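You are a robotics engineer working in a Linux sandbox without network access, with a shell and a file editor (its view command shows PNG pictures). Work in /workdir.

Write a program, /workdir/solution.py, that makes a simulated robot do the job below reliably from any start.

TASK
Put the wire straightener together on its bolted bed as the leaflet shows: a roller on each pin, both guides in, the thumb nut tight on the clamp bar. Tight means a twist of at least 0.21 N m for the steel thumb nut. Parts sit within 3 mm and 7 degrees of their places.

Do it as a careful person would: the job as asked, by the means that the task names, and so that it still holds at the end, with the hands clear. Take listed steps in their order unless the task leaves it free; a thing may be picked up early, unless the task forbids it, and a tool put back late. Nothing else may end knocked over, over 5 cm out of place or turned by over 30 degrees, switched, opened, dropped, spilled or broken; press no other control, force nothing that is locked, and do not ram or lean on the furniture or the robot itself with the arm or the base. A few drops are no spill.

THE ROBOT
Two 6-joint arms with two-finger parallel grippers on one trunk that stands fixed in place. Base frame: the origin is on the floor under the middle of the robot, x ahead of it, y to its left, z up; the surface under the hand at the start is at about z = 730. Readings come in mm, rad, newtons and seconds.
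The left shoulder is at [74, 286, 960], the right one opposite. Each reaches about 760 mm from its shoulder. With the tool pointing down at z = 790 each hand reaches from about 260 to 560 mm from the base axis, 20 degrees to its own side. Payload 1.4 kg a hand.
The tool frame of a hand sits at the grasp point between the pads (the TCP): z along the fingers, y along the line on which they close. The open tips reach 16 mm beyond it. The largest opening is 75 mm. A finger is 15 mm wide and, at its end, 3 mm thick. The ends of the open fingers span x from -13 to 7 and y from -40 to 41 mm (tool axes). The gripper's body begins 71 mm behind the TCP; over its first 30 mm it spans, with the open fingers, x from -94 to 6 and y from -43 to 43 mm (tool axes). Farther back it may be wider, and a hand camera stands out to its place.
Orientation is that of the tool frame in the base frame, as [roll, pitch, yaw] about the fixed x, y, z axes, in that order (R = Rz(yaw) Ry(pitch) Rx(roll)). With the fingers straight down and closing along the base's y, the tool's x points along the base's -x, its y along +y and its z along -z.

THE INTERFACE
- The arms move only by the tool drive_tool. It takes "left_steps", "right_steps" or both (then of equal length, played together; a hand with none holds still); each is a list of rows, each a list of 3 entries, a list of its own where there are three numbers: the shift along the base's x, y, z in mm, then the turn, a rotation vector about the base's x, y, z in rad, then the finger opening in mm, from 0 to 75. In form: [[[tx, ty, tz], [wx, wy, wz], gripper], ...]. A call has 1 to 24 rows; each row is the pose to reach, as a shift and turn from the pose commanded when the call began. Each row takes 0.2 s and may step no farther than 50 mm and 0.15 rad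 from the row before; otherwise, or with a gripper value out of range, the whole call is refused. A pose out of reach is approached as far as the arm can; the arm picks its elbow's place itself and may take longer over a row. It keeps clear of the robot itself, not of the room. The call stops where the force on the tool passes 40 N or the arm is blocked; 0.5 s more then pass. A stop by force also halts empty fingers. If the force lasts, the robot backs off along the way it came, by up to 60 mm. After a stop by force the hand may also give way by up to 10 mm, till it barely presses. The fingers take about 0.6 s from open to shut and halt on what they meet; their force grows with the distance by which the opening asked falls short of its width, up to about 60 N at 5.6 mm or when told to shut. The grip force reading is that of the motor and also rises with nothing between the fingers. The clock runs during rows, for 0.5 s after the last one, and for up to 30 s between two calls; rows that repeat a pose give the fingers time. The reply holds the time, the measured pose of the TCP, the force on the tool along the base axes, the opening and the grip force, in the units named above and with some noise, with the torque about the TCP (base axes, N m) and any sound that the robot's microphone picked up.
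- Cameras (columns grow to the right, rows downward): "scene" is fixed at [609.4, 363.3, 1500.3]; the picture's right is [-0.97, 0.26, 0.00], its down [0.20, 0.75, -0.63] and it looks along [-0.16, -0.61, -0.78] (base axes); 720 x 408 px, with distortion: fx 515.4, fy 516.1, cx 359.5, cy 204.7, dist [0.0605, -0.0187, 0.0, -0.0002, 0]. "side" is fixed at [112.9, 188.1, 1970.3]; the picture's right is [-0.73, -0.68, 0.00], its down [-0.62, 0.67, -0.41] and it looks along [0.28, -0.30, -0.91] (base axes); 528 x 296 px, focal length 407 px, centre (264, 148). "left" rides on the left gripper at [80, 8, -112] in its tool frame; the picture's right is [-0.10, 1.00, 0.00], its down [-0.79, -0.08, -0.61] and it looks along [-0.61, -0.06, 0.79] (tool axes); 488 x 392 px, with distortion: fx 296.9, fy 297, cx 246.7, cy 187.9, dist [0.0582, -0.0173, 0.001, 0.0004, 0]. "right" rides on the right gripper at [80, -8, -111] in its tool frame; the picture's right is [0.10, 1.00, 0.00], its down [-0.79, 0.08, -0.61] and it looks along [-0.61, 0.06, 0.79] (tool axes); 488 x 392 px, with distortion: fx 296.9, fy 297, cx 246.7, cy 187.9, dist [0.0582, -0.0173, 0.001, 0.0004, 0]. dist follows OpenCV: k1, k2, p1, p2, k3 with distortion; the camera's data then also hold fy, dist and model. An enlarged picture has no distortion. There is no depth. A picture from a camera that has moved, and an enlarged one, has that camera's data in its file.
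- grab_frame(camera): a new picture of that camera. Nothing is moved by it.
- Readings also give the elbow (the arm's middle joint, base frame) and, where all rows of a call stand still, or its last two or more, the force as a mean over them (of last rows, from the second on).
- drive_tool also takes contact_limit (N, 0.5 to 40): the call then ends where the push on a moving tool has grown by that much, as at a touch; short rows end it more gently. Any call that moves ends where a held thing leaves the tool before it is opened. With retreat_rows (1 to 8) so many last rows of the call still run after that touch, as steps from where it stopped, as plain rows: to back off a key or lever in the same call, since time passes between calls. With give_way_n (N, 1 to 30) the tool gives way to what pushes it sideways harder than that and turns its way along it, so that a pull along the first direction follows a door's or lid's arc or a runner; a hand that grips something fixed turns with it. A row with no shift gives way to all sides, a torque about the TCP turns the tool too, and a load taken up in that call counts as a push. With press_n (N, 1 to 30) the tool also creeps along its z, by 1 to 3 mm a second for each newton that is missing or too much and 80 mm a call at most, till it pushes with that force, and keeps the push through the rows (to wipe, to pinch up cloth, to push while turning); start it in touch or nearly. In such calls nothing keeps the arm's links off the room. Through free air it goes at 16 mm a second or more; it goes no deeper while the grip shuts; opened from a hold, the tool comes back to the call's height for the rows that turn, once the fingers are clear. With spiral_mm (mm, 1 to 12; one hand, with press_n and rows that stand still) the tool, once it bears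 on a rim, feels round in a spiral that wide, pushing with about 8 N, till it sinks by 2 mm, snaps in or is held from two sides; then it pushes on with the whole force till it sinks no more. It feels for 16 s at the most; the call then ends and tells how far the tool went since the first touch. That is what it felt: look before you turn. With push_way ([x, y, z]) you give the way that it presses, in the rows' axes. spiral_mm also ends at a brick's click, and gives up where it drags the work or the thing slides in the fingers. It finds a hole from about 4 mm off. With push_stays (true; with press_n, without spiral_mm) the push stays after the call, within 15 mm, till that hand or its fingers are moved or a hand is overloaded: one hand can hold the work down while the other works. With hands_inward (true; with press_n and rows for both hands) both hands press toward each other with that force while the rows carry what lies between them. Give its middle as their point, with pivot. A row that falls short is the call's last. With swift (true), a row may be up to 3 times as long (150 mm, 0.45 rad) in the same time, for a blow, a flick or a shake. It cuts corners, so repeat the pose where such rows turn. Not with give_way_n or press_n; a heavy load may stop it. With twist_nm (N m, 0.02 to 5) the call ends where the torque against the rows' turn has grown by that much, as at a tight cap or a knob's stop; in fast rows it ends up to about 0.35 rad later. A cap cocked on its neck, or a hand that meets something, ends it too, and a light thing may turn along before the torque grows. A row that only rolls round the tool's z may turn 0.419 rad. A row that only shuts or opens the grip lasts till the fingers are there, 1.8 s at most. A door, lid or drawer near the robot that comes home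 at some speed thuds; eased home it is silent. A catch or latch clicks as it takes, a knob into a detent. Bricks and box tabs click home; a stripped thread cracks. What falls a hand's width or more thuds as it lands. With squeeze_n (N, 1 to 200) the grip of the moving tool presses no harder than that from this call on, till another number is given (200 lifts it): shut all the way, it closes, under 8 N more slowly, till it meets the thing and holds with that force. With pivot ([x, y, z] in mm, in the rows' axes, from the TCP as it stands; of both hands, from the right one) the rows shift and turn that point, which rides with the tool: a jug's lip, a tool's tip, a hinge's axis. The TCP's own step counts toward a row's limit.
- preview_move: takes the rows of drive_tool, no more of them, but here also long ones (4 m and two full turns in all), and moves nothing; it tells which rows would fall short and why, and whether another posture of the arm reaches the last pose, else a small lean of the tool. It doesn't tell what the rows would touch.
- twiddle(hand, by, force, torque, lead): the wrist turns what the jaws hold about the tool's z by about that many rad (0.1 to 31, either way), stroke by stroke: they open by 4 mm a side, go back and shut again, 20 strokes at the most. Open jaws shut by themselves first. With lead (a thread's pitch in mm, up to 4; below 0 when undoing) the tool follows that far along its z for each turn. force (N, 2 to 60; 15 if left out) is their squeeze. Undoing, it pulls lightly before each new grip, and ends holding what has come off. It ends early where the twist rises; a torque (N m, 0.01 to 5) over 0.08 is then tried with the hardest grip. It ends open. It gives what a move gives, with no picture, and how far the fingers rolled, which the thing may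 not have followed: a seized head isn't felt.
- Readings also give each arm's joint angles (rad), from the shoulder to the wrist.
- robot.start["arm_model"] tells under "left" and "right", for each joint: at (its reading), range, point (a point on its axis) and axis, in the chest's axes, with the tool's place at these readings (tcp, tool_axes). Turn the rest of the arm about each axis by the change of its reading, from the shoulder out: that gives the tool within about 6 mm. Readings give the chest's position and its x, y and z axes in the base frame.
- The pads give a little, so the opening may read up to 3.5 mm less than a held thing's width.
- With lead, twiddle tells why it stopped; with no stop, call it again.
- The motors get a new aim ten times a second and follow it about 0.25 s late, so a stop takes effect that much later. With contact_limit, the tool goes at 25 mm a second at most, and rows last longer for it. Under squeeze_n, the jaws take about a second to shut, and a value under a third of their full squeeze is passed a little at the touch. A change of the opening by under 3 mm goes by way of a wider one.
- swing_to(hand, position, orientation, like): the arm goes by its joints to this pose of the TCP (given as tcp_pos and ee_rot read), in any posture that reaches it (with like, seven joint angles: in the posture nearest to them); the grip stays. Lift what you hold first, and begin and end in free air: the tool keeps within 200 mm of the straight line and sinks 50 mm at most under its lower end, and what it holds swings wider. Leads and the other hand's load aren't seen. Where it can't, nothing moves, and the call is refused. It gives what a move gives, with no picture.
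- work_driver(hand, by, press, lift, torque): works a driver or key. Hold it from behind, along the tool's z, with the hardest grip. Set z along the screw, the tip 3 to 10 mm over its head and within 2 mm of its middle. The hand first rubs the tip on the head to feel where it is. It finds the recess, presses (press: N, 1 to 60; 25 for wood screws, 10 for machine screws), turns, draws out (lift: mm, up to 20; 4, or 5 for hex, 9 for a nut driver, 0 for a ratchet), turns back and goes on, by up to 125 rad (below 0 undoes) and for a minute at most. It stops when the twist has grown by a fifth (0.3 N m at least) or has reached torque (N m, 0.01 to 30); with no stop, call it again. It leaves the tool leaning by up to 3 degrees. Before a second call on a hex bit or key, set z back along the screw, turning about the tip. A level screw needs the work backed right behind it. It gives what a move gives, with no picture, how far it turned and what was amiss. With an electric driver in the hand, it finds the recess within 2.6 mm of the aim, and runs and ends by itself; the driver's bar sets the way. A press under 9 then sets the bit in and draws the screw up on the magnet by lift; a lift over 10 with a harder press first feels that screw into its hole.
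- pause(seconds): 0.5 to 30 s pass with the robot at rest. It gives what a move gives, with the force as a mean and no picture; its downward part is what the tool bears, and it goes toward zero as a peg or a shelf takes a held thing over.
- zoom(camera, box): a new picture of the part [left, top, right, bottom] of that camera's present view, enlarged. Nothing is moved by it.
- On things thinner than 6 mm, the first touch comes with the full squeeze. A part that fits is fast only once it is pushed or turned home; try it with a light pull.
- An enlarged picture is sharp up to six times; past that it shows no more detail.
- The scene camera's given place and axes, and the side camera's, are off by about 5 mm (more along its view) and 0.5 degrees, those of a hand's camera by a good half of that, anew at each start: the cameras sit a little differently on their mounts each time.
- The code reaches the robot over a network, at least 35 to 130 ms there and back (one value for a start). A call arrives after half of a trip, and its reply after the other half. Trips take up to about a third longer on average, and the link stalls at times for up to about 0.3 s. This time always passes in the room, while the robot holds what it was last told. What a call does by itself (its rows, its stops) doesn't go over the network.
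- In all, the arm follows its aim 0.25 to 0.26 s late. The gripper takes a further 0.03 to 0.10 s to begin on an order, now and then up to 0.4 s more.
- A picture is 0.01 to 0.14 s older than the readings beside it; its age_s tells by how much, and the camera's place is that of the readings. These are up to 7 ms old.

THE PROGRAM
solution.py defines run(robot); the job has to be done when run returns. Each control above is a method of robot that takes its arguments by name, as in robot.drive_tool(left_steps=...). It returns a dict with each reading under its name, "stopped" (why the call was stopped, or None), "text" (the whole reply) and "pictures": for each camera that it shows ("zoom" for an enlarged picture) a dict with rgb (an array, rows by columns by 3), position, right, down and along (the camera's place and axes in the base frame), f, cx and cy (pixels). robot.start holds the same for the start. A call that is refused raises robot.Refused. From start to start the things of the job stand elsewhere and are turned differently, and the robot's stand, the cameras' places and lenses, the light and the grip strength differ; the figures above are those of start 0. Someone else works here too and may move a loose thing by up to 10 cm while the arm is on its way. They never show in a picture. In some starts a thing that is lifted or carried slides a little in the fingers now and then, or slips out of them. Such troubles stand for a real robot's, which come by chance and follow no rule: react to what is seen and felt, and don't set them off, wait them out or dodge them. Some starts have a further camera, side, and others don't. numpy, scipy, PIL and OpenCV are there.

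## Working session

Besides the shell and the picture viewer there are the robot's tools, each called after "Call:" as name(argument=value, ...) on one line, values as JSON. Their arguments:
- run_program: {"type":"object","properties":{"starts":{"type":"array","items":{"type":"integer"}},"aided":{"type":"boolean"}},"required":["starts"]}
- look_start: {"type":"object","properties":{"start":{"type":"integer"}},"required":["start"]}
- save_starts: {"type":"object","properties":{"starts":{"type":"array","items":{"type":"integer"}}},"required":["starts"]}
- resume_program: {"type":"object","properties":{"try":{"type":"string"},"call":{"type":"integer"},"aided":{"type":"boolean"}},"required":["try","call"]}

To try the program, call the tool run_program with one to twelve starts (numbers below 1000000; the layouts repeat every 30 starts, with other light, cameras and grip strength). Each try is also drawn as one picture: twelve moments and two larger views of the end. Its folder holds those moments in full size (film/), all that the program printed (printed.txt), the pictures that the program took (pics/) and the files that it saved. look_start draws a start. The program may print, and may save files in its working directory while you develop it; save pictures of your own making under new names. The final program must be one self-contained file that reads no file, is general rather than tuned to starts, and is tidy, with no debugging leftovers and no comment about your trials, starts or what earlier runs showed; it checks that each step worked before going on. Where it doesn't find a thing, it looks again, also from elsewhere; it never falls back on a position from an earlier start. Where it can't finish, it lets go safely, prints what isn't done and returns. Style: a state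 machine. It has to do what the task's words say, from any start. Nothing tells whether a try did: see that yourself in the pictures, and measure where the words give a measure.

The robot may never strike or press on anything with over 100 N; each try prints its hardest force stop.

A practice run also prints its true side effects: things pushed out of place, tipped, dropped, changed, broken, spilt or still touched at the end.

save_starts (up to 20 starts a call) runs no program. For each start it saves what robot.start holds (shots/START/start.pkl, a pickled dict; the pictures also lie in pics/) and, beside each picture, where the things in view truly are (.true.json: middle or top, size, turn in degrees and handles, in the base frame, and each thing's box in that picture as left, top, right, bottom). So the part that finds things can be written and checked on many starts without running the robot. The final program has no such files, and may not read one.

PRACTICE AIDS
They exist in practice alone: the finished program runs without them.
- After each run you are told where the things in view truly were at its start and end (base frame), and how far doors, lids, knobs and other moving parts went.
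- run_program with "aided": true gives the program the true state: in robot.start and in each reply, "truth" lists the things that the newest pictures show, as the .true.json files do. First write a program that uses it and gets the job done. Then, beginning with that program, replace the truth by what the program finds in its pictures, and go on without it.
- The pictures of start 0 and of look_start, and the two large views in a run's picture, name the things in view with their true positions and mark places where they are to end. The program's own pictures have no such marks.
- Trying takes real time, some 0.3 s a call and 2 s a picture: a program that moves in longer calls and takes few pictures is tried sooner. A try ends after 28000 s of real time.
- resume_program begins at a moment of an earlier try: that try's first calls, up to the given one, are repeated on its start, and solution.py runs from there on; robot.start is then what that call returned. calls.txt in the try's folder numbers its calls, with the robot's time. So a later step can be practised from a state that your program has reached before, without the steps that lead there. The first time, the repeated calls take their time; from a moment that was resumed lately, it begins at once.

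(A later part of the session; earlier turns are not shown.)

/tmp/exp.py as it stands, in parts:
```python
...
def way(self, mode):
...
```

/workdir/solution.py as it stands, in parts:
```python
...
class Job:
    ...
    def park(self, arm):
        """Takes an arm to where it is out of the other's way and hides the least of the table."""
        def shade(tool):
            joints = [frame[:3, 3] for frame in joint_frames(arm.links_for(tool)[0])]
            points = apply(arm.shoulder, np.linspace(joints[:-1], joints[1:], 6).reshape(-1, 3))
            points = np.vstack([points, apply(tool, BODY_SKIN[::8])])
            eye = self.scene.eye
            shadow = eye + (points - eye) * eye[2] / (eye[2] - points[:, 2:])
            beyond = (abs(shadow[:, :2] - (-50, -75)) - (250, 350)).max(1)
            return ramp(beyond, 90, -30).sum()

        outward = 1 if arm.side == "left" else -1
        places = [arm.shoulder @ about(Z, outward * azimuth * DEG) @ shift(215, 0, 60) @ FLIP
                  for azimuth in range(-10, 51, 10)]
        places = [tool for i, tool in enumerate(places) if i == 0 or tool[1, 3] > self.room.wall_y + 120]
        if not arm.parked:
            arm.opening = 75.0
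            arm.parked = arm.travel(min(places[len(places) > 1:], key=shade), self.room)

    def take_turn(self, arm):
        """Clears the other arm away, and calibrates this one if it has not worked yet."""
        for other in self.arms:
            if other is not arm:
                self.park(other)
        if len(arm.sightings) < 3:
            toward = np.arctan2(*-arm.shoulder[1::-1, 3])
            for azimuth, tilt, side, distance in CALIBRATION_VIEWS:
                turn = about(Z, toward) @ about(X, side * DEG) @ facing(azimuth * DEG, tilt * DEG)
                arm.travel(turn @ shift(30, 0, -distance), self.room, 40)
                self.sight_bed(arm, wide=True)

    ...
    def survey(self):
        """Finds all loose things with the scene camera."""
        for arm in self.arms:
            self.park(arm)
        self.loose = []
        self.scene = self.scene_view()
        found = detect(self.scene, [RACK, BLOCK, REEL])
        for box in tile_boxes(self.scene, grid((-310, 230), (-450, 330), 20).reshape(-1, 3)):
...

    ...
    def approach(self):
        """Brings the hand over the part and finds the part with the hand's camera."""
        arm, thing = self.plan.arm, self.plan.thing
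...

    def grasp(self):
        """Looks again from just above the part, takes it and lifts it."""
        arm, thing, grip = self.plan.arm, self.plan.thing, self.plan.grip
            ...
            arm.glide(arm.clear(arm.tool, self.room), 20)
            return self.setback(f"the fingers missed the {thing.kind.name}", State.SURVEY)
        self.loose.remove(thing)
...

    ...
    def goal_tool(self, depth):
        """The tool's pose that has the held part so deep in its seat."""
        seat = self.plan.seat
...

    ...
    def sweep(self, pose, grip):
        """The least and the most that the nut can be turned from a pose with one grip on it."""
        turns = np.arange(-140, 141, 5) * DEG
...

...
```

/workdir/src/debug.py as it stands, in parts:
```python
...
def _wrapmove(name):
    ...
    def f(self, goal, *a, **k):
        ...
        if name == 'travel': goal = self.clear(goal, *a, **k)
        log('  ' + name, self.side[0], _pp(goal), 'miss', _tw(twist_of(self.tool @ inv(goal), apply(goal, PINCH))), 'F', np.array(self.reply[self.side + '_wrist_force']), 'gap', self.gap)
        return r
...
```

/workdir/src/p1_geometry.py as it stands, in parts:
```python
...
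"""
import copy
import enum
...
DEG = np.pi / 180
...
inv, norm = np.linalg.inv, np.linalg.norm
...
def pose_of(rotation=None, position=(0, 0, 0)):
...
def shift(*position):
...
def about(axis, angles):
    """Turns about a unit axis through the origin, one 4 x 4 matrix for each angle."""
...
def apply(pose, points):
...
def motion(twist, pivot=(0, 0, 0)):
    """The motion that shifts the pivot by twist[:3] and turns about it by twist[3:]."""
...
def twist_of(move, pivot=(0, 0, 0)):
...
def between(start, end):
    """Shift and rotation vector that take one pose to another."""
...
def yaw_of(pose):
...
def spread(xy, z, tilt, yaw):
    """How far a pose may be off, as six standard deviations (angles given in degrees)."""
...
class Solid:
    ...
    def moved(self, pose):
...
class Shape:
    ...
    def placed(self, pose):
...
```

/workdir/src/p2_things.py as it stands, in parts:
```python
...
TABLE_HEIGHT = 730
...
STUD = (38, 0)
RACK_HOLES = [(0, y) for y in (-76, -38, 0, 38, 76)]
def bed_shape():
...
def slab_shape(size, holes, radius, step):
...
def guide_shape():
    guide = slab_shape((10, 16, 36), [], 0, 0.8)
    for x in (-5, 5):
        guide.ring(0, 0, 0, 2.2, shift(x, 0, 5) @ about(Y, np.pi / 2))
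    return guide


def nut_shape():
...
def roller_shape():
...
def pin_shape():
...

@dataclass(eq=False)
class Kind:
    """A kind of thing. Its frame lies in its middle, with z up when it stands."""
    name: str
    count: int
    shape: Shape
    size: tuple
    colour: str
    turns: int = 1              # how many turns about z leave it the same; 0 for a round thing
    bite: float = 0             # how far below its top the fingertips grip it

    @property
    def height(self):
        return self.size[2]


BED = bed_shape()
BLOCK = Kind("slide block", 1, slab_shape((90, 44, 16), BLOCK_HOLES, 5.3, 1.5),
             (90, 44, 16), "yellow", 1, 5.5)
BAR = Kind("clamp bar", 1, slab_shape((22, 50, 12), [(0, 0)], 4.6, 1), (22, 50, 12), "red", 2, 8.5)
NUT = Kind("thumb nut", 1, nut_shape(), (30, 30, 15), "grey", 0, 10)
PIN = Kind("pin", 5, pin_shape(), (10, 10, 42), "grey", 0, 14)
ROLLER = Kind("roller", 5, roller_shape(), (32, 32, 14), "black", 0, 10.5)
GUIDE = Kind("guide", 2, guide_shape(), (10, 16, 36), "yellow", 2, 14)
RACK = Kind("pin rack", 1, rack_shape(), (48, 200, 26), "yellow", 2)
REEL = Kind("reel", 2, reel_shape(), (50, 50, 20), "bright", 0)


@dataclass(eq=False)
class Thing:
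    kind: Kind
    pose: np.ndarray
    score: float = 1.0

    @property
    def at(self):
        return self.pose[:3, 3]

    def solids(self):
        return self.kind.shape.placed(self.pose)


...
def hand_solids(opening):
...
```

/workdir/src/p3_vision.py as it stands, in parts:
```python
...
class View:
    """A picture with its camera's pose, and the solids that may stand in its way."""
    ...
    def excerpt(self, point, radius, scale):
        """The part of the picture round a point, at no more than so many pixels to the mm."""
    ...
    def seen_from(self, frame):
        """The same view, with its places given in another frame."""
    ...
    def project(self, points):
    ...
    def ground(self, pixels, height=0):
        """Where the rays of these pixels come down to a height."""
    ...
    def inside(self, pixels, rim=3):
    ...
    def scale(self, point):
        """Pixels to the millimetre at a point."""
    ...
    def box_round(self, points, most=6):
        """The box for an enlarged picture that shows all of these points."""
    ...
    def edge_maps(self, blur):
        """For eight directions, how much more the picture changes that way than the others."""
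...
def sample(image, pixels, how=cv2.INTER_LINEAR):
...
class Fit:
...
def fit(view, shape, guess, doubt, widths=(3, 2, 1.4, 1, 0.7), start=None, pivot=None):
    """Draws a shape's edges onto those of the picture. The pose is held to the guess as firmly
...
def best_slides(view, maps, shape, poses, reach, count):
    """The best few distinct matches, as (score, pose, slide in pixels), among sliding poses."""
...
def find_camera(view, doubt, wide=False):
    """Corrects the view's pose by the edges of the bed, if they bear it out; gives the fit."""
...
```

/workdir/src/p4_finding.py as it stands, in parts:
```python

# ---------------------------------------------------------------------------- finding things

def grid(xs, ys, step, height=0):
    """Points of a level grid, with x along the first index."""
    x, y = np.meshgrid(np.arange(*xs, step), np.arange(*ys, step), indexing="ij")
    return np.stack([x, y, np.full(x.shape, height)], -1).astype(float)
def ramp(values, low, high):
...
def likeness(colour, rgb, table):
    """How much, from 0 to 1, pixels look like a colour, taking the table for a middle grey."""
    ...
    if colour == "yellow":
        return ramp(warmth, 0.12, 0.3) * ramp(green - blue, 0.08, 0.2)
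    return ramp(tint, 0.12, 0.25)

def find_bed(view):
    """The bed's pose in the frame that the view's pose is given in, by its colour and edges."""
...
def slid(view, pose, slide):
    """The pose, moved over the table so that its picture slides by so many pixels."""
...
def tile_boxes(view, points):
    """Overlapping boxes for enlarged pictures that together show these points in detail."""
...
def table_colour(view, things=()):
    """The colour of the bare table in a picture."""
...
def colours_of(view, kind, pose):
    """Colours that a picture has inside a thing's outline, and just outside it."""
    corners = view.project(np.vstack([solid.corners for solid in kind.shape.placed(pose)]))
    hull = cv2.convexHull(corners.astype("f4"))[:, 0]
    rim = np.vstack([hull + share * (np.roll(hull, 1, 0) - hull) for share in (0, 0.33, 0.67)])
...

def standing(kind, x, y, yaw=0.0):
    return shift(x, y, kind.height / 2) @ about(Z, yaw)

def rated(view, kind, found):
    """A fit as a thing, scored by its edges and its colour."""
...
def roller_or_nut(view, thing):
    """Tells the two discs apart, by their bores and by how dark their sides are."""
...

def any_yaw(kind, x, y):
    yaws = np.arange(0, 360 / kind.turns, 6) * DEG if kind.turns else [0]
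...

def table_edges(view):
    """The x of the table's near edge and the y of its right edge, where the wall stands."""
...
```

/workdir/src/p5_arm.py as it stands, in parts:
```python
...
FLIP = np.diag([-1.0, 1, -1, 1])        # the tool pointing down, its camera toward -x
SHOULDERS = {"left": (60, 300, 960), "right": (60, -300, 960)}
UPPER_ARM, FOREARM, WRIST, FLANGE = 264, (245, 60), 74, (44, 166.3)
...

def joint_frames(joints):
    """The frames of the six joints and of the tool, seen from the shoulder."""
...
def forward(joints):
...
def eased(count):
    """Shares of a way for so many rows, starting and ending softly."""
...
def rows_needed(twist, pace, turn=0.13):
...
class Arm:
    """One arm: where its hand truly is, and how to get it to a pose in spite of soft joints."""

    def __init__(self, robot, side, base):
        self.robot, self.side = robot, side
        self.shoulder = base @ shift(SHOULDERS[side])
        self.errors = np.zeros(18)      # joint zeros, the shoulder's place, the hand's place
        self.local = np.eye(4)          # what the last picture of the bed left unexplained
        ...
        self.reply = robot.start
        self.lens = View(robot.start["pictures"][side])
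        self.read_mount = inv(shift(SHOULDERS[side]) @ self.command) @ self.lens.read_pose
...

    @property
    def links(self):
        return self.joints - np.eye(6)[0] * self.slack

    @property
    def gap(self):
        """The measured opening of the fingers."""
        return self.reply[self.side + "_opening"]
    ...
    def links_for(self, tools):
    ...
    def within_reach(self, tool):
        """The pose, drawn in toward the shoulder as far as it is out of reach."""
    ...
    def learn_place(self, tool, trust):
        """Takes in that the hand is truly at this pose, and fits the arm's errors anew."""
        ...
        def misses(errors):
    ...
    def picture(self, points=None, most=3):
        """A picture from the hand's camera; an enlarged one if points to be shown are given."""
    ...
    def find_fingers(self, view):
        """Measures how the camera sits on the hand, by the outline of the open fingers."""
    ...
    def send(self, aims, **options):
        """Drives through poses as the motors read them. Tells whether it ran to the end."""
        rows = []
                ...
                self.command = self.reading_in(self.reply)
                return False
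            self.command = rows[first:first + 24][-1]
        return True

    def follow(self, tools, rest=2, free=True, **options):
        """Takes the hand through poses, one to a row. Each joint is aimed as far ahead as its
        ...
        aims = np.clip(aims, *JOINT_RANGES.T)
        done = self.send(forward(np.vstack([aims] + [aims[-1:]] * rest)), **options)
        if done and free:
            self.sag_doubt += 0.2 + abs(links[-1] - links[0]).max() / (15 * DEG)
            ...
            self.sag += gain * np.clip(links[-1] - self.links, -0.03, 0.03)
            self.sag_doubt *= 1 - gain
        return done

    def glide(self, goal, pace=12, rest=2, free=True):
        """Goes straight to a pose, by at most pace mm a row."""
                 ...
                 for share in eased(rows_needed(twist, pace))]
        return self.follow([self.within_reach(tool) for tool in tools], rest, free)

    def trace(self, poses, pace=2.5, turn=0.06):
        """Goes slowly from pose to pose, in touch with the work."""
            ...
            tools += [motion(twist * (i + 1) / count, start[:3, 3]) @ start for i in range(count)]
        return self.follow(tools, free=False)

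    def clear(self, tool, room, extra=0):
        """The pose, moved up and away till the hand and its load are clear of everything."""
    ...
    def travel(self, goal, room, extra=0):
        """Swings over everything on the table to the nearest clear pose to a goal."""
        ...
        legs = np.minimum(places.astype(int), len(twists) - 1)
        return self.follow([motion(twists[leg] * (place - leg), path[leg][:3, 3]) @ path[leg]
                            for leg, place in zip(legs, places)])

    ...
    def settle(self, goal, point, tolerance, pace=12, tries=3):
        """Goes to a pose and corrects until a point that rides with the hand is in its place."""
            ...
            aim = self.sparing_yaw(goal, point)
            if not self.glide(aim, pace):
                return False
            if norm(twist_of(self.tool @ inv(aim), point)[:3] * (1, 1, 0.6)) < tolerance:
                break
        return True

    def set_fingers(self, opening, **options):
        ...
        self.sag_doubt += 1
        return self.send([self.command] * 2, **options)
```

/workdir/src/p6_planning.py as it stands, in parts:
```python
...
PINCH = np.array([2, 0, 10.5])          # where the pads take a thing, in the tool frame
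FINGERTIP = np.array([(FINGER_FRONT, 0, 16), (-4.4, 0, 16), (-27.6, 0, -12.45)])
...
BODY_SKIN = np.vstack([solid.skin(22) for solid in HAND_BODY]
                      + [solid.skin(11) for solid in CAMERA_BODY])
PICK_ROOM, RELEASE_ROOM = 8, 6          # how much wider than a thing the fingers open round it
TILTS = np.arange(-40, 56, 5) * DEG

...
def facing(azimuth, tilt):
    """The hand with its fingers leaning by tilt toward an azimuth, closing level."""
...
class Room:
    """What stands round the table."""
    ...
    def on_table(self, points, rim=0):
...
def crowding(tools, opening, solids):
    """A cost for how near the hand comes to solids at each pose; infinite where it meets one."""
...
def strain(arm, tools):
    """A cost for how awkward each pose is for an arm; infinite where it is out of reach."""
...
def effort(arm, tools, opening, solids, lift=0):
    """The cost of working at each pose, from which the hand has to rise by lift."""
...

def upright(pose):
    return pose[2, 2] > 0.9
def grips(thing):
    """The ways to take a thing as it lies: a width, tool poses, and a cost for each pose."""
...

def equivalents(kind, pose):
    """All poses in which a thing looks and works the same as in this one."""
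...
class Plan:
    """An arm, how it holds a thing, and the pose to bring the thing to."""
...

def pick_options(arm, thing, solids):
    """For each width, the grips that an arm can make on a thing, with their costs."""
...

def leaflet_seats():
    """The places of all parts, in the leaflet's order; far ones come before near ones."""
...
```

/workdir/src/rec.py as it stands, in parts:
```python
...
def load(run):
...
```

View /tmp/a.png

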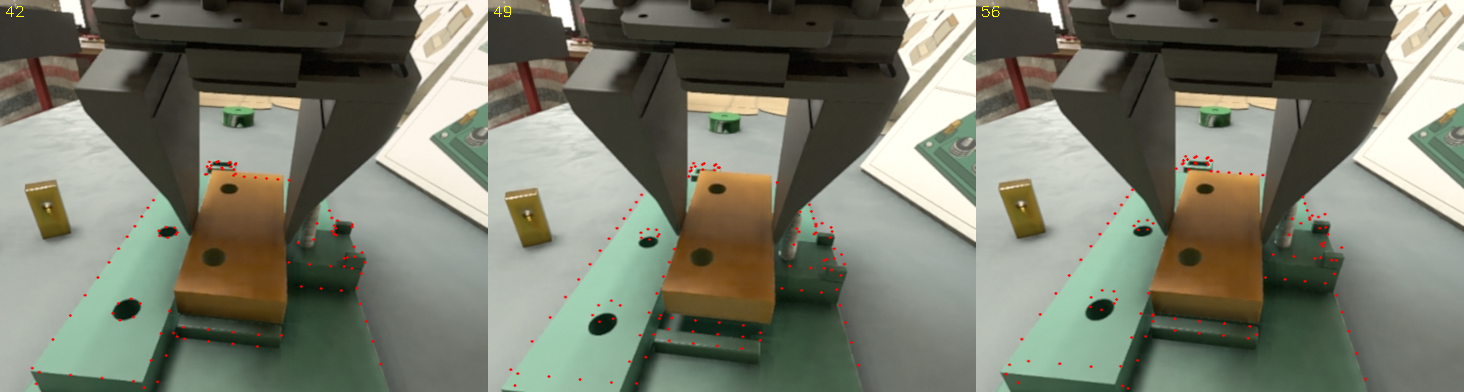

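```bash
cd /workdir; mkdir -p old; cp -r src old/src_017; python3 - <<'E'
import re
def sub(path, old, new):
    s = open(path).read(); assert s.count(old) == 1, (path, old[:50], s.count(old)); open(path, 'w').write(s.replace(old, new))
p2 = 'src/p2_things.py'
sub(p2, '''    guide = slab_shape((10, 16, 36), [], 0, 0.8)
    for x in (-5, 5):''', '''    guide = slab_shape((9.7, 15.7, 35.7), [], 0, 0.8)
    for x in (-4.85, 4.85):''')
sub(p2, '''    bite: float = 0             # how far below its top the fingertips grip it

    @property
    def height(self):
        return self.size[2]


BED = bed_shape()
''', '''    bite: float = 0             # how far below its top the fingertips grip it
    falls: tuple = ()           # the turns that take it from standing to its other ways to rest

    @property
    def rests(self):
        """The poses in which it can rest on the table at the origin, the standing one first."""
        return [shift(0, 0, abs(turn[2, :3]) @ self.size / 2) @ turn for turn in (np.eye(4), *self.falls)]

    @property
    def corners(self):
        return np.vstack([solid.corners for solid in self.shape.solids])


ON_SIDE, ON_FACE, ON_HEAD = about(X, 90 * DEG), about(Y, 90 * DEG), about(X, 180 * DEG)
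BED = bed_shape()
''')
s = open(p2).read()
a = s.index('BAR = Kind('); b = s.index('RACK = Kind(')
s = s[:a] + '''BAR = Kind("clamp bar", 1, slab_shape((21.7, 49.7, 11.7), [(0, 0)], 4.6, 1),
           (22, 50, 12), "red", 2, 8.5, (ON_FACE,))
NUT = Kind("thumb nut", 1, nut_shape(), (30, 30, 15), "grey", 0, 10, (ON_SIDE, ON_HEAD))
PIN = Kind("pin", 5, pin_shape(), (10, 10, 42), "grey", 0, 14, (ON_SIDE,))
ROLLER = Kind("roller", 5, roller_shape(), (32, 32, 14), "black", 0, 10.5, (ON_SIDE,))
GUIDE = Kind("guide", 2, guide_shape(), (10, 16, 36), "yellow", 2, 14, (ON_SIDE, ON_FACE))
''' + s[b:]
s = s.replace('''    def solids(self):
        return self.kind.shape.placed(self.pose)
''', '''    @property
    def corners(self):
        return apply(self.pose, self.kind.corners)

    def solids(self):
        return self.kind.shape.placed(self.pose)
''')
open(p2, 'w').write(s)

p5 = 'src/p5_arm.py'
sub(p5, '''def joint_frames(joints):''', '''class Setback(Exception):
    """A step did not work out."""


def joint_frames(joints):''')
sub(p5, '''    def __init__(self, robot, side, base):
        self.robot, self.side = robot, side
        self.shoulder = base @ shift(SHOULDERS[side])
''', '''    def __init__(self, robot, side):
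        self.robot, self.side = robot, side
        self.shoulder = shift(SHOULDERS[side])
''')
sub(p5, '''"""Drives through poses as the motors read them. Tells whether it ran to the end."""''', '''"""Drives through poses as the motors read them."""''')
sub(p5, '''                return False
            self.command = rows[first:first + 24][-1]
        return True
''', '''                raise Setback(self.reply["stopped"])
            self.command = rows[first:first + 24][-1]
''')
sub(p5, '''    def follow(self, tools, rest=2, free=True, **options):''', '''    def follow(self, tools, rest=2, free=True):''')
sub(p5, '''        done = self.send(forward(np.vstack([aims] + [aims[-1:]] * rest)), **options)
        if done and free:''', '''        self.send(forward(np.vstack([aims] + [aims[-1:]] * rest)))
        if free:''')
sub(p5, '''            self.sag_doubt *= 1 - gain
        return done
''', '''            self.sag_doubt *= 1 - gain
''')
sub(p5, "        return self.follow([self.within_reach(tool) for tool in tools], rest, free)", "        self.follow([self.within_reach(tool) for tool in tools], rest, free)")
sub(p5, "        return self.follow(tools, free=False)", "        self.follow(tools, free=False)")
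sub(p5, '''        return self.follow([motion(twists[leg] * (place - leg), path[leg][:3, 3]) @ path[leg]
                            for leg, place in zip(legs, places)])''', '''        self.follow([motion(twists[leg] * (place - leg), path[leg][:3, 3]) @ path[leg]
                     for leg, place in zip(legs, places)])''')
sub(p5, '''            if not self.glide(aim, pace):
                return False
            if norm(twist_of(self.tool @ inv(aim), point)[:3] * (1, 1, 0.6)) < tolerance:
                break
        return True
''', '''            self.glide(aim, pace)
            if norm(twist_of(self.tool @ inv(aim), point)[:3] * (1, 1, 0.6)) < tolerance:
                break
''')
sub(p5, "        return self.send([self.command] * 2, **options)", "        self.send([self.command] * 2, **options)")

p4 = 'src/p4_finding.py'
sub(p4, '''        return ramp(warmth, 0.12, 0.3) * ramp(green - blue, 0.08, 0.2)''', '''        glare = 1 + ramp(rgb[..., 0], 240, 255)
        return ramp(warmth * glare, 0.12, 0.3) * ramp((green - blue) * glare, 0.08, 0.2)''')
sub(p4, '''    corners = view.project(np.vstack([solid.corners for solid in kind.shape.placed(pose)]))
''', '''    corners = view.project(apply(pose, kind.corners))
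''')
s = open(p4).read()
a = s.index('def standing(kind'); b = s.index('def rated(')
s = s[:a] + s[b:]
a = s.index('def any_yaw('); b = s.index('def table_edges(')
s = s[:a] + '''def any_yaw(kind, rest, place):
    """The poses of a thing that rests on a place in one way, however it is turned there."""
    turns = kind.turns if upright(rest) else 1
    return shift(place) @ about(Z, np.arange(0, 360 / turns, 6) * DEG if turns else [0]) @ rest


def upright(pose):
    return pose[2, 2] > 0.9


def likely_places(view, kind, known):
    """Places, best first, where a picture has an unknown patch of this kind's size and colour."""
    step = 2
    points = grid(*WORK_AREA, step, kind.size[2] / 2)
    pixels = view.project(points)
    seen = view.inside(pixels)
    image = likeness(kind.colour, view.rgb, view.table).astype("f4")
    if kind.colour == "grey":
        slope = np.hypot(*[cv2.Sobel(view.soft.mean(2), -1, *way) for way in ((1, 0), (0, 1))])
        image *= ramp(slope, 0.04, 0.2)
    for thing in known:
        if thing.kind.colour == kind.colour:
            cv2.fillConvexPoly(image, cv2.convexHull(view.project(thing.corners).astype("i4")), 0)
    patch = sample(image, pixels) * seen
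    width = np.sqrt(kind.size[0] * kind.size[1]) / 2.5 / step
    patch = cv2.GaussianBlur(patch, (0, 0), width) - cv2.GaussianBlur(patch, (0, 0), 2.2 * width)
    peaks = (patch == maximum_filter(patch, int(3 * width))) & (patch > 0.04) & seen
    return points[peaks][np.argsort(-patch[peaks])]


def floor_behind(view, kind, place, solids):
    """The spot of the table or of the solids that a thing seen toward a place would rest on."""
    half = min(kind.size) / 2
    ray = np.array([view.ground(view.project(place), z + half) for z in range(40, -1, -2)])
    under = np.min([solid.distance(ray - (half + 0.6) * Z) for solid in solids], 0) < 0
    return ray[under.argmax()] - half * Z if under.any() else place * (1, 1, 0)


def detect(view, kind, known, room, fallen):
    """What seems to be of this kind in a picture, besides the known things. A kind that may
    have fallen is looked for in every way to rest, and on the bed too."""
    solids = BED.solids + [solid for thing in known for solid in thing.solids()]
    view = view.behind(solids)
    places = likely_places(view, kind, known)
    places = places[room.on_table(places)]
    if fallen:
        places = [floor_behind(view, kind, place, solids) for place in places[:kind.count + 9]]
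    else:
        places = places[(abs(places[:, :2]) > (62, 112)).any(1)][:kind.count + 3] * (1, 1, 0)
    found = []
    for place, rest in itertools.product(places, kind.rests if fallen else kind.rests[:1]):
        doubt = spread(5, 3, 8, 15) if place[2] > 1 else spread(5, 0.7, 0.2, 15)
        thing = locate(view, kind, any_yaw(kind, rest, place), 8 + max(kind.size) / 4, doubt)
        found.append(roller_or_nut(view, thing) if kind in (ROLLER, NUT) else thing)
    return [thing for thing in found if room.on_table(thing.at)]


def overlap(one, other):
    """Whether two things would take up the same space."""
    return any((solid.distance(np.vstack([b.at, 0.3 * b.at + 0.7 * b.corners])) < 0).any()
               for a, b in ((one, other), (other, one)) for solid in a.solids())


def sift(found, known):
    """The best of the finds, as many as are missing of each kind and none within another."""
    kept = list(known)
    for thing in sorted(found, key=lambda thing: -thing.score):
        enough = sum(other.kind is thing.kind for other in kept) >= thing.kind.count
        if thing.score > 0.45 and not enough and not any(overlap(thing, other) for other in kept):
            kept.append(thing)
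    return kept[len(known):]


''' + s[b:]
s = s.replace('''# ---------------------------------------------------------------------------- finding things
''', '''# ---------------------------------------------------------------------------- finding things

WORK_AREA = ((-330, 250), (-470, 400))

''')
open(p4, 'w').write(s)
sub('src/p3_vision.py', '''    @property
    def eye(self):''', '''    def behind(self, solids):
        """The same view, with more solids standing in its way."""
        other = copy.copy(self)
        other.screens = self.screens + solids
        return other

    @property
    def eye(self):''')

p6 = 'src/p6_planning.py'
s = open(p6).read()
s = s.replace('TILTS = np.arange(-40, 56, 5) * DEG', 'TILTS = np.arange(-45, 56, 5) * DEG')
a = s.index('def upright(pose)'); b = s.index('def equivalents(')
s = s[:a] + '''def grips(thing, rough=False):
    """The ways to take a thing as it lies: a width, tool poses, and a cost for each pose.
    Rough ways meet a standing guide askew, which does for taking it to a better place."""
    kind, pose, corners = thing.kind, thing.pose, thing.corners
    if kind.turns == 0 and abs(pose[2, 2]) > 0.9:
        ways = [(np.arange(0, 360, 10) * DEG, 0)]
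    else:
        skews = (0, -15, 15, -30, 30, 45) if rough and kind is GUIDE and upright(pose) else (0,)
        ways = [(np.arctan2(axis[1], axis[0]) + (skew + np.array([-90, 90])) * DEG, abs(skew) / 6)
                for width, axis in zip(kind.size, pose[:3, :3].T) if width < 60 and abs(axis[2]) < 0.4
                for skew in skews]
    for azimuths, cost in ways:
        length, width, _ = np.ptp(corners @ about(Z, azimuths[0])[:3, :3], axis=0)
        offsets = [0, -8, 8, -16, 16] if length > 60 else [0, -6, 6, -12, 12] if length > 34 else [0]
        azimuth, tilt, offset = np.array(list(itertools.product(azimuths, TILTS, offsets))).T
        tools = facing(azimuth, tilt)
        ahead = about(Z, azimuth)[:, :2, 0] * offset[:, None]
        tools[:, :2, 3] = thing.at[:2] + ahead - tools[:, :2, :3] @ PINCH
        low, high = corners[:, 2].min(), corners[:, 2].max()
        bite = kind.bite if abs(pose[2, 2]) > 0.9 else (high - low) / 2 + 4
        tips = max(high - bite, min(low, 0) + 1.5, 1.5)
        tools[:, 2, 3] = tips - (tools[:, 2, :3] @ FINGERTIP.T).min(1)
        yield width, tools, cost + (offset / 16) ** 2


''' + s[b:]
a = s.index('def pick_options('); b = s.index('def leaflet_seats(')
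s = s[:a] + '''@dataclass
class Choice:
    """Grips of one width that an arm has on a thing: tool poses in its frame, and their costs."""
    arm: object
    width: float
    grips: np.ndarray
    costs: np.ndarray


def pick_choices(arms, thing, solids, rough=False):
    """The grips that the arms can make on a thing where it lies."""
    choices = []
    for arm, (width, tools, costs) in itertools.product(arms, list(grips(thing, rough))):
        costs = costs + effort(arm, tools, width + PICK_ROOM, solids, 18 if thing.kind is PIN else 0)
        able = np.isfinite(costs)
        if able.any():
            choices.append(Choice(arm, width, inv(thing.pose) @ tools[able], costs[able]))
    return choices


def placing_costs(choice, seat, solids):
    """The poses that a part may take in a seat, and the cost of each with each grip."""
    goals = equivalents(seat.kind, seat.at_depth(seat.depth))
    tools = (goals[:, None] @ choice.grips).reshape(-1, 4, 4)
    costs = effort(choice.arm, tools, choice.width + RELEASE_ROOM, solids, seat.depth + 4)
    return goals, choice.costs + costs.reshape(len(goals), -1)


def best_plan(choices, thing, seat, solids):
    """The cheapest of these grips for also putting the thing in a seat."""
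    best = Plan()
    for choice in choices:
        goals, costs = placing_costs(choice, seat, solids)
        goal, grip = np.unravel_index(costs.argmin(), costs.shape)
        if costs.min() < best.cost:
            best = Plan(costs.min(), choice.arm, choice.width, choice.grips[grip], goals[goal],
                        thing, seat)
    return best


def least_strain(choices, rest, poses):
    """For each pose of a part on the table, about the least cost of working on it there."""
    least = np.full(len(poses), np.inf)
    for choice in choices:
        costs = np.where((rest @ choice.grips)[:, 2, 2] < -0.45, choice.costs, np.inf)
        able = np.isfinite(costs)
        if able.any():
            costs[able] += crowding(rest @ choice.grips[able], choice.width + PICK_ROOM, [])
        for i in np.argsort(costs)[:min(10, np.isfinite(costs).sum())]:
            least = np.minimum(least, costs[i] + strain(choice.arm, poses @ choice.grips[i]))
    return least


def stopover_plan(choices, arms, thing, seat, solids, room):
    """The best way to set a part down, with one of these grips, on a free place of the table
    from which it can go on to its seat."""
    kind = thing.kind
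    spots = grid((-230, 100), (-300, 271), 30).reshape(-1, 3)
    free = np.min([solid.distance(spots + 4 * Z) for solid in solids], 0) - norm(kind.size) / 2
    able = (free > 10) & room.on_table(spots, 70)
    places = np.array([shift(spot) @ about(Z, np.arange(0, 360, 15) * DEG) for spot in spots[able]])
    alike = equivalents(kind, np.eye(4))
    inward = [Choice(c.arm, c.width, (alike[:, None] @ c.grips).reshape(-1, 4, 4),
                     np.tile(c.costs, len(alike))) for c in choices]
    stops = []
    for rest in kind.rests:
        onward = [Choice(arm, width, inv(rest) @ tools, costs)
                  for arm in arms for width, tools, costs in grips(Thing(kind, rest))]
        for choice in onward:
            choice.costs = placing_costs(choice, seat, solids)[1].min(0)
        poses = (places @ rest).reshape(-1, 4, 4)
        costs = least_strain(inward, rest, poses) + np.minimum(least_strain(onward, rest, poses), 40)
        costs = costs.reshape(len(places), -1) + 3 * np.exp(-free[able, None] / 20)
        stops += [(row.min(), place[row.argmin()] @ rest) for row, place in zip(costs, places)]
    best = Plan()
    for cost, pose in sorted(stops, key=lambda stop: stop[0])[:8]:
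        plan = best_plan(choices, thing, Seat(kind, pose, 0, 0), solids)
        onward = best_plan(pick_choices(arms, Thing(kind, pose), solids), thing, seat, solids)
        plan.cost += min(onward.cost, 40)
        best = min(best, plan, key=lambda plan: plan.cost)
    return best


@dataclass(eq=False)
class Seat:
    """A part's place on the bed, or a stopover on the table."""
    kind: Kind
    pose: np.ndarray
    rim: float                  # the height at which the part's underside first meets it
    depth: float                # how far the hand takes the part in before it lets go
    host: object = None         # the seat of the part that this one goes into or onto
    thing: Thing = None         # the part that sits here

    @property
    def mouth(self):
        """The middle of the rim, wherever the host truly sits."""
        mouth = np.r_[self.pose[:2, 3], self.rim]
        if self.host:
            mouth[:2] = apply(self.host.thing.pose @ inv(self.host.pose), mouth)[:2]
        return mouth

    @property
    def place(self):
        """The pose in which the part is to end."""
        return pose_of(self.pose[:3, :3], np.r_[self.mouth[:2], self.pose[2, 3]])

    def at_depth(self, depth):
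        """The pose of a part that has gone in so far."""
        half = abs(self.pose[2, :3]) @ self.kind.size / 2
        return pose_of(self.pose[:3, :3], self.mouth + (half - depth) * Z)


''' + s[b:] + '''

class Search:
    """Where to aim next at a seat's mouth, given where the tries that missed it came down."""
    OFFSETS = grid((-3.5, 3.6), (-3.5, 3.6), 0.25)[..., :2].reshape(-1, 2)

    def __init__(self, play):
        self.play = play                # how far off a part may come down and still go in
        self.odds = (1 + (self.OFFSETS ** 2).sum(1) / 2.5) ** -3
        self.drift = np.zeros(2)        # how far from its aim the hand tends to come down
        self.misses = 0

    def chances(self, landings, blur):
        apart = norm((landings[:, None] - self.OFFSETS) / self.play, axis=-1)
        return 1 / (1 + np.exp((apart - 1) / blur))

    @property
    def aim(self):
        return self.OFFSETS[(self.chances(self.OFFSETS, 0.4) @ self.odds).argmax()] - self.drift

    def missed(self, landing):
        self.drift = self.drift + np.clip(0.5 * (landing - self.aim - self.drift), -1, 1)
        self.odds = self.odds * (1 - 0.85 * self.chances(landing[None], 0.2)[0])
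        self.misses += 1
'''
open(p6, 'w').write(s)
E
cat > src/p7_job.py <<'E'


# ---------------------------------------------------------------------------- the job

CALIBRATION_VIEWS = [(0, 30, 0, 200), (35, 25, 0, 150), (-35, 25, 0, 150), (0, 12, 18, 130),
                     (0, 48, -15, 150)]     # azimuth, tilt, side tilt (degrees) and distance
SEARCH_SPOTS = [(x, y, 0) for x in (-190, 30) for y in (-320, -110, 90, 280)]
MOST_SETBACKS = 8                           # for one part
MOST_MISSES = 12                            # of a seat's mouth, with one grip
THREAD_PITCH, NUT_OPENING = 1.25, 41
NUT_TWIST = 0.45                            # N m beyond the twist of the running nut


class State(enum.Enum):
    LOCATE = enum.auto()
    SURVEY = enum.auto()
    SEARCH = enum.auto()
    CHOOSE = enum.auto()
    APPROACH = enum.auto()
    GRASP = enum.auto()
    CARRY = enum.auto()
    SET_DOWN = enum.auto()
    INSERT = enum.auto()
    LOWER = enum.auto()
    LOWER_BLOCK = enum.auto()
    LOWER_BAR = enum.auto()
    THREAD = enum.auto()
    RELEASE = enum.auto()
    CHECK = enum.auto()
    SHOVE = enum.auto()
    TIGHTEN = enum.auto()
    INSPECT = enum.auto()
    RECOVER = enum.auto()
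    FINISH = enum.auto()
    DONE = enum.auto()


class Job:
    """The state machine. Each state is a method of the same name that gives the next state, or
    raises a Setback, which leads to RECOVER."""

    def __init__(self, robot):
        self.robot = robot
        self.arms = [Arm(robot, side) for side in SHOULDERS]
        self.room = None
        self.scene = None
        self.seats = leaflet_seats()
        self.loose = []                 # the things that stand on the table or in the rack
        self.fallen = set()             # the kinds of which one may have fallen over
        self.plan = Plan()
        self.hold = np.eye(4)           # the held thing's pose in the tool frame
        self.probe = None
        self.tight = False
        self.setbacks = collections.Counter()

    def work(self):
        state = State.LOCATE
        while state is not State.DONE:
            state = self.step(state)

    def step(self, state):
        try:
            return getattr(self, state.name.lower())()
        except (Setback, self.robot.Refused) as setback:
            print(f"Setback in {state.name}: {setback}")
            self.setbacks[self.next_seat] += 1
            return State.DONE if state is State.FINISH else State.RECOVER

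    # ---- what is where

    @property
    def next_seat(self):
        return next((seat for seat in self.seats
                     if not seat.thing or seat.kind is NUT and not self.tight), None)

    @property
    def things(self):
        return self.loose + [seat.thing for seat in self.seats if seat.thing]

    def solids(self, without=None):
        return [solid for thing in self.things if thing is not without for solid in thing.solids()]

    def obstacles(self, without=None):
        return BED.solids + self.room.solids + self.solids(without)

    def scene_view(self, box=None):
        if box is None:
            view = View(self.robot.grab_frame(camera="scene")["pictures"]["scene"])
        else:
            view = View(self.robot.zoom(camera="scene", box=box)["pictures"]["zoom"])
        view.pose = self.scene.pose @ inv(self.scene.read_pose) @ view.read_pose
        view.table = table_colour(view, self.things)
        return view

    def hand_view(self, arm, points=None):
        view = arm.picture(points)
        view.screens = [solid.moved(arm.tool) for solid in hand_solids(arm.gap)[:-2]]
        view.table = table_colour(view, self.things)
        return view

    def hand_by_bed(self, arm, wide=False):
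        """Looks at the bed. Gives the view from where the hand truly is, and the bed's fit."""
        view = self.hand_view(arm)
        held = self.plan.thing.kind.shape.placed(arm.tool @ self.hold) if len(arm.load) else []
        view.screens += held
        screened, believed = view.behind(self.solids()), view.pose
        found = Fit(np.eye(4)) if wide else find_camera(screened, spread(3, 3, 1, 1))
        if found.support < 0.55:
            screened.pose = believed
            found = find_camera(screened, spread(15, 15, 4, 4), wide=True)
        view.pose = screened.pose
        view.screens = [solid.moved(view.pose @ inv(believed)) for solid in view.screens]
        return view, found

    def sight_bed(self, arm, wide=False):
        """Corrects the arm's place by the bed, if that shows. Gives the view."""
        view, found = self.hand_by_bed(arm, wide)
        if found.support > 0.5:
            arm.learn_place(view.pose @ inv(arm.mount), min(1, 0.5 / found.doubt[:3].max()))
        return view

    def sight_thing(self, arm, thing, radius):
        """Finds a thing near its known place with the hand's camera, and corrects that."""
        kind, first = thing.kind, radius > 6
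        points = np.vstack([thing.corners + way * (radius + 6) for way in (X, -X, Y, -Y)])
        view = self.hand_view(arm, points).behind(BED.solids + self.solids(thing))
        level = upright(thing.pose) and thing.pose[2, 2] > 0.995
        turns = np.arange(0, 360, 6) if kind is GUIDE or not level else np.arange(-8, 9, 4)
        turns = turns if first and (kind.turns or not level) else [0]
        poses = [motion(np.r_[0, 0, 0, Z * turn * DEG], thing.at) @ thing.pose for turn in turns]
        seen = locate(view, kind, poses, radius, spread(4, 2, 0.5 if level else 3, 8), 6)
        if seen.score < 0.35:
            raise Setback(f"the {kind.name} is not where it was")
        thing.pose = min(equivalents(kind, seen.pose), key=lambda pose: norm(between(thing.pose, pose)[3:]))

    def sight_hold(self, arm):
        """Measures how the held thing sits in the fingers, in which it may have slid."""
        kind, centre = self.plan.thing.kind, self.hold[:3, 3]
        if not self.holding(arm):
            raise Setback(f"the {kind.name} slipped out")
        points = apply(arm.tool @ self.hold, kind.corners * 1.15 + 3 * np.sign(kind.corners))
        view = self.hand_view(arm, points).seen_from(arm.tool)
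        coarse = view.excerpt(centre, norm(kind.size) / 2 + 12, 1.6)
        poses = [motion(np.r_[0, 0, 0, Y * turn * DEG], PINCH) @ self.hold for turn in range(-35, 36, 5)]
        if kind is GUIDE:
            poses += list(self.hold @ about(Z, np.arange(-45, 46, 6) * DEG))
        guesses = [shift(view.pose[:3, :2] @ slide / coarse.scale(centre) * (1, 0, 1)) @ pose
                   for _, pose, slide in best_slides(coarse, coarse.edge_maps(1.2), kind.shape, poses, 16, 3)]
        widths = (*np.geomspace(max(2, view.scale(centre) * 1.4), 1.4, 4), 1, 0.7)
        doubt = np.r_[2, 0.5, 2, np.array([1, 4, 3]) * DEG]
        fits = [fit(view, kind.shape, guess, doubt, widths, pivot=PINCH) for guess in (self.hold, *guesses)]
        found = max(fits, key=lambda found: found.support + 0.05 * (found is fits[0]))
        if found.support > 0.42:
            self.hold = found.pose
            arm.load = apply(self.hold, kind.corners)

    def sight_host(self, view, seat):
        """Measures where the part truly sits that another is to go into or onto."""
        host = seat.host.thing
        doubt = spread(0.3, 0.2, 1.2, 1) if host.kind is PIN else spread(0.7, 0.2, 0.2, 1)
        found = fit(view.behind(BED.solids + self.solids(host)), host.kind.shape, seat.host.place, doubt)
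        if found.support > 0.5 and found.shown > 0.3:
            host.pose = found.pose

    def sight_depth(self, arm):
        """How deep the held part truly is in its seat, and how far its lower end is off the middle.
        The readings can't tell, as the hand bends under load."""
        seat = self.plan.seat
        pose = self.hand_by_bed(arm)[0].pose @ inv(arm.mount) @ self.hold
        end = apply(pose, (0, 0, -seat.kind.size[2] / 2 * np.sign(pose[2, 2])))
        return seat.rim - end[2], (end - seat.mouth)[:2]

    def sight_seat(self, view, seat):
        """The fit of a part in its seat, or else somewhere above it."""
        place, kind = seat.place, seat.kind
        view = view.behind(BED.solids + self.solids(seat.thing))
        guesses = [shift(0, 0, up) @ place for up in np.arange(0, seat.at_depth(-2)[2, 3] - place[2, 3], 4)]
        if kind is BLOCK:
            guesses += [shift(0, 2 * side, 4) @ place @ about(Y, 5 * DEG * side) for side in (-1, 1)]
        widths = (*np.geomspace(max(2, view.scale(place[:3, 3])), 1.4, 3), 1, 0.7)
        fits = [fit(view, kind.shape, guess, spread(1.2, 1.5, 2, 2), widths) for guess in guesses]
        return max(fits, key=lambda found: found.support + 0.03 * (found is fits[0]))

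    # ---- the arms

    def park(self, arm):
        """Takes an arm to where it is out of the other's way and hides the least of the table."""
        def shade(tool):
            joints = [frame[:3, 3] for frame in joint_frames(arm.links_for(tool)[0])]
            points = apply(arm.shoulder, np.linspace(joints[:-1], joints[1:], 6).reshape(-1, 3))
            points = np.vstack([points, apply(tool, BODY_SKIN[::8])])
            eye = self.scene.eye
            shadow = eye + (points - eye) * eye[2] / (eye[2] - points[:, 2:])
            beyond = (abs(shadow[:, :2] - (-50, -75)) - (250, 350)).max(1)
            return ramp(beyond, 90, -30).sum()

        outward = 1 if arm.side == "left" else -1
        places = [arm.shoulder @ about(Z, outward * azimuth * DEG) @ REST for azimuth in range(-10, 51, 10)]
        places = [tool for i, tool in enumerate(places) if i == 0 or tool[1, 3] > self.room.wall_y + 120]
        if not arm.parked:
            arm.opening = 75.0
            arm.travel(min(places[len(places) > 1:], key=shade), self.room)
            arm.parked = True

    def take_turn(self, arm):
        """Clears the other arm away, and calibrates this one if it has not worked yet."""
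        for other in self.arms:
            if other is not arm:
                self.park(other)
        if len(arm.sightings) < 3:
            toward = np.arctan2(*-arm.shoulder[1::-1, 3])
            for azimuth, tilt, side, distance in CALIBRATION_VIEWS:
                turn = about(Z, toward) @ about(X, side * DEG) @ facing(azimuth * DEG, tilt * DEG)
                arm.travel(turn @ shift(30, 0, -distance), self.room, 40)
                self.sight_bed(arm, wide=True)
        if len(arm.sightings) < 3:
            raise Setback(f"the {arm.side} hand does not see the bed")

    def holding(self, arm):
        return arm.opening == 0 and min(self.plan.thing.kind.size) - 4 < arm.gap < self.plan.width + 2.5

    def let_go(self, arm, opening, rise):
        """Opens the fingers and takes them straight up, clear of everything."""
        arm.load = np.empty((0, 3))
        arm.set_fingers(opening)
        start = arm.tool
        arm.glide(shift(0, 0, rise) @ start, 8, 0)
        arm.glide(arm.clear(shift(0, 0, rise) @ start, self.room), 20)

    def goal_tool(self, depth, aside=(0, 0)):
        """The tool's pose that has the held part so deep in its seat."""
        position = self.plan.seat.at_depth(depth)[:3, 3] + np.r_[aside, 0]
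        return pose_of(self.plan.goal[:3, :3], position) @ inv(self.hold)

    def eased_aside(self, arm):
        """How far off the seat's middle the hand has to stay so as not to bear on its sides."""
        mouth = self.plan.seat.mouth
        return np.clip(twist_of(arm.tool @ inv(self.goal_tool(4)), mouth)[:2], -2, 2)

    def replan(self, seat):
        """Plans anew for the part in the hand: to a seat if that can be done, else to the table."""
        arm, thing, solids = self.plan.arm, self.plan.thing, self.obstacles()
        choices = [Choice(arm, arm.gap + 1, inv(self.hold)[None], np.zeros(1))]
        plan = best_plan(choices, thing, seat, solids) if seat else Plan()
        if not plan.arm:
            plan = stopover_plan(choices, self.arms, thing, self.next_seat, solids, self.room)
        if not plan.arm:
            plan = Plan(0, arm, arm.gap + 1, inv(self.hold), thing.pose, thing, Seat(thing.kind, thing.pose, 0, 0))
        self.plan = plan
        return State.CARRY

    def hold_changed(self):
        change = between(self.hold, inv(self.plan.grip))
        return norm(change[:3]) > 5 or norm(change[3:]) > 5 * DEG

    # ---- the states: finding and choosing

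    def locate(self):
        """Finds the bed with the scene camera, and with it the frame that all places are kept in."""
        if self.setbacks:
            for arm in self.arms:
                arm.send([about(Z, -15 * DEG * self.setbacks.total() * np.sign(arm.shoulder[1, 3]) / 4) @ REST] * 3)
        scene = View(self.robot.grab_frame(camera="scene")["pictures"]["scene"])
        bed = find_bed(scene).pose
        box = scene.box_round(apply(bed, BED.solids[0].corners * 1.2))
        found = fit(View(self.robot.zoom(camera="scene", box=box)["pictures"]["zoom"]),
                    BED, bed, spread(10, 8, 0.5, 3))
        if found.support < 0.42:
            raise Setback("the bed is not in sight")
        scene.pose = inv(found.pose) @ scene.read_pose
        scene.table = table_colour(scene)
        base = inv(shift(found.pose[:2, 3], TABLE_HEIGHT) @ about(Z, yaw_of(found.pose)))
        self.scene, self.room = scene, Room(*table_edges(scene), base)
        for arm in self.arms:
            arm.find_fingers(arm.lens)
            arm.shoulder = base @ arm.shoulder
        return State.SURVEY

    def survey(self):
        """Finds all loose things with the scene camera."""
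        for arm in self.arms:
            self.park(arm)
        self.loose = []
        self.scene = self.scene_view()
        for kind in (RACK, BLOCK, REEL):
            self.note_finds([self.scene], [kind])
        for rack in [thing for thing in self.loose if thing.kind is RACK]:
            corners = apply(rack.pose, RACK.shape.solids[0].corners * (1.5, 1.2, 1))
            view = self.scene_view(self.scene.box_round(np.vstack([corners, corners + 50 * Z])))
            rack.pose = fit(view, RACK.shape, rack.pose, spread(3, 0.7, 0.2, 3)).pose
            fits = [fit(view.behind(rack.solids()), PIN.shape, rack.pose @ shift(hole, 20),
                        spread(1.5, 0.7, 0.5, 1)) for hole in RACK_HOLES]
            self.loose += [Thing(PIN, found.pose, found.support) for found in fits if found.support > 0.45]
        boxes = tile_boxes(self.scene, grid((-310, 230), (-450, 330), 20).reshape(-1, 3))
        tiles = [self.scene_view(box) for box in boxes]
        self.note_finds(tiles, [BLOCK, BAR, NUT, ROLLER, GUIDE])
        self.note_finds(tiles, self.fallen & {PIN})
        return State.CHOOSE

    def note_finds(self, views, kinds):
        """Adds what these views show of the kinds that are not all accounted for."""
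        known = self.things
        missing = [kind for kind in kinds if sum(thing.kind is kind for thing in known) < kind.count]
        self.loose += sift([thing for view, kind in itertools.product(views, missing)
                            for thing in detect(view, kind, known, self.room, kind in self.fallen)], known)

    def search(self):
        """Looks over the table with the hands' cameras for a part that the scene camera misses."""
        kind = self.next_seat.kind
        last = self.plan.arm.tool[:3, 3] if self.plan.thing is None and self.plan.arm else np.zeros(3)
        last = self.plan.thing.at if self.plan.thing else last
        for spot in sorted([last * (1, 1, 0), *SEARCH_SPOTS], key=lambda spot: norm(spot - last)):
            arm = min(self.arms, key=lambda arm: norm(arm.shoulder[:3, 3] - spot))
            self.take_turn(arm)
            arm.opening = 75.0
            toward = np.arctan2(*(spot - arm.shoulder[:3, 3])[1::-1])
            arm.travel(shift(spot) @ facing(toward, 0) @ shift(50, 0, -110), self.room)
            self.note_finds([self.hand_view(arm)], [kind])
            if any(thing.kind is kind for thing in self.loose):
                return State.CHOOSE
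        raise Setback(f"no {kind.name} is to be seen")

    def choose(self):
        """Picks a part for the next seat, an arm and a grip; or a stopover on the table."""
        seat = self.next_seat
        if seat is None or seat.thing:
            return State.TIGHTEN if seat else State.INSPECT
        things = [thing for thing in self.loose if thing.kind is seat.kind]
        if not things:
            if seat.kind in self.fallen:
                return State.SEARCH
            self.fallen.add(seat.kind)
            return State.SURVEY
        plans = [best_plan(pick_choices([arm], thing, self.obstacles(thing)), thing, seat, self.obstacles(thing))
                 for thing in things for arm in self.arms]
        if not any(plan.arm for plan in plans):
            self.setbacks[seat] += 1
            plans = [stopover_plan(pick_choices(self.arms, thing, self.obstacles(thing), rough=True),
                                   self.arms, thing, seat, self.obstacles(thing), self.room)
                     for thing in things]
        if not any(plan.arm for plan in plans) or self.setbacks[seat] > MOST_SETBACKS:
            raise Setback(f"no {seat.kind.name} can be brought to its place")
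        self.plan = min(plans, key=lambda plan: plan.cost + 0.7 * (plan.arm is not self.plan.arm))
        return State.APPROACH

    # ---- the states: taking a part

    def approach(self):
        """Brings the hand over the part and finds the part with the hand's camera."""
        arm, thing = self.plan.arm, self.plan.thing
        self.take_turn(arm)
        arm.opening = self.plan.width + PICK_ROOM
        arm.travel(thing.pose @ self.plan.grip, self.room)
        before = thing.pose
        self.sight_thing(arm, thing, 14)
        change = between(before, thing.pose)
        if norm(change[:2]) > 8 or norm(change[3:]) > 12 * DEG:
            self.setbacks[self.next_seat] += 0.3
            return State.CHOOSE
        return State.GRASP

    def grasp(self):
        """Looks again from just above the part, takes it and lifts it."""
        arm, thing, grip = self.plan.arm, self.plan.thing, self.plan.grip
        bite = thing.corners[:, 2].max() - apply(thing.pose @ grip, FINGERTIP)[:, 2].min()
        arm.glide(shift(0, 0, bite + 6) @ thing.pose @ grip, 20)
        self.sight_thing(arm, thing, 5)
        tool = thing.pose @ grip
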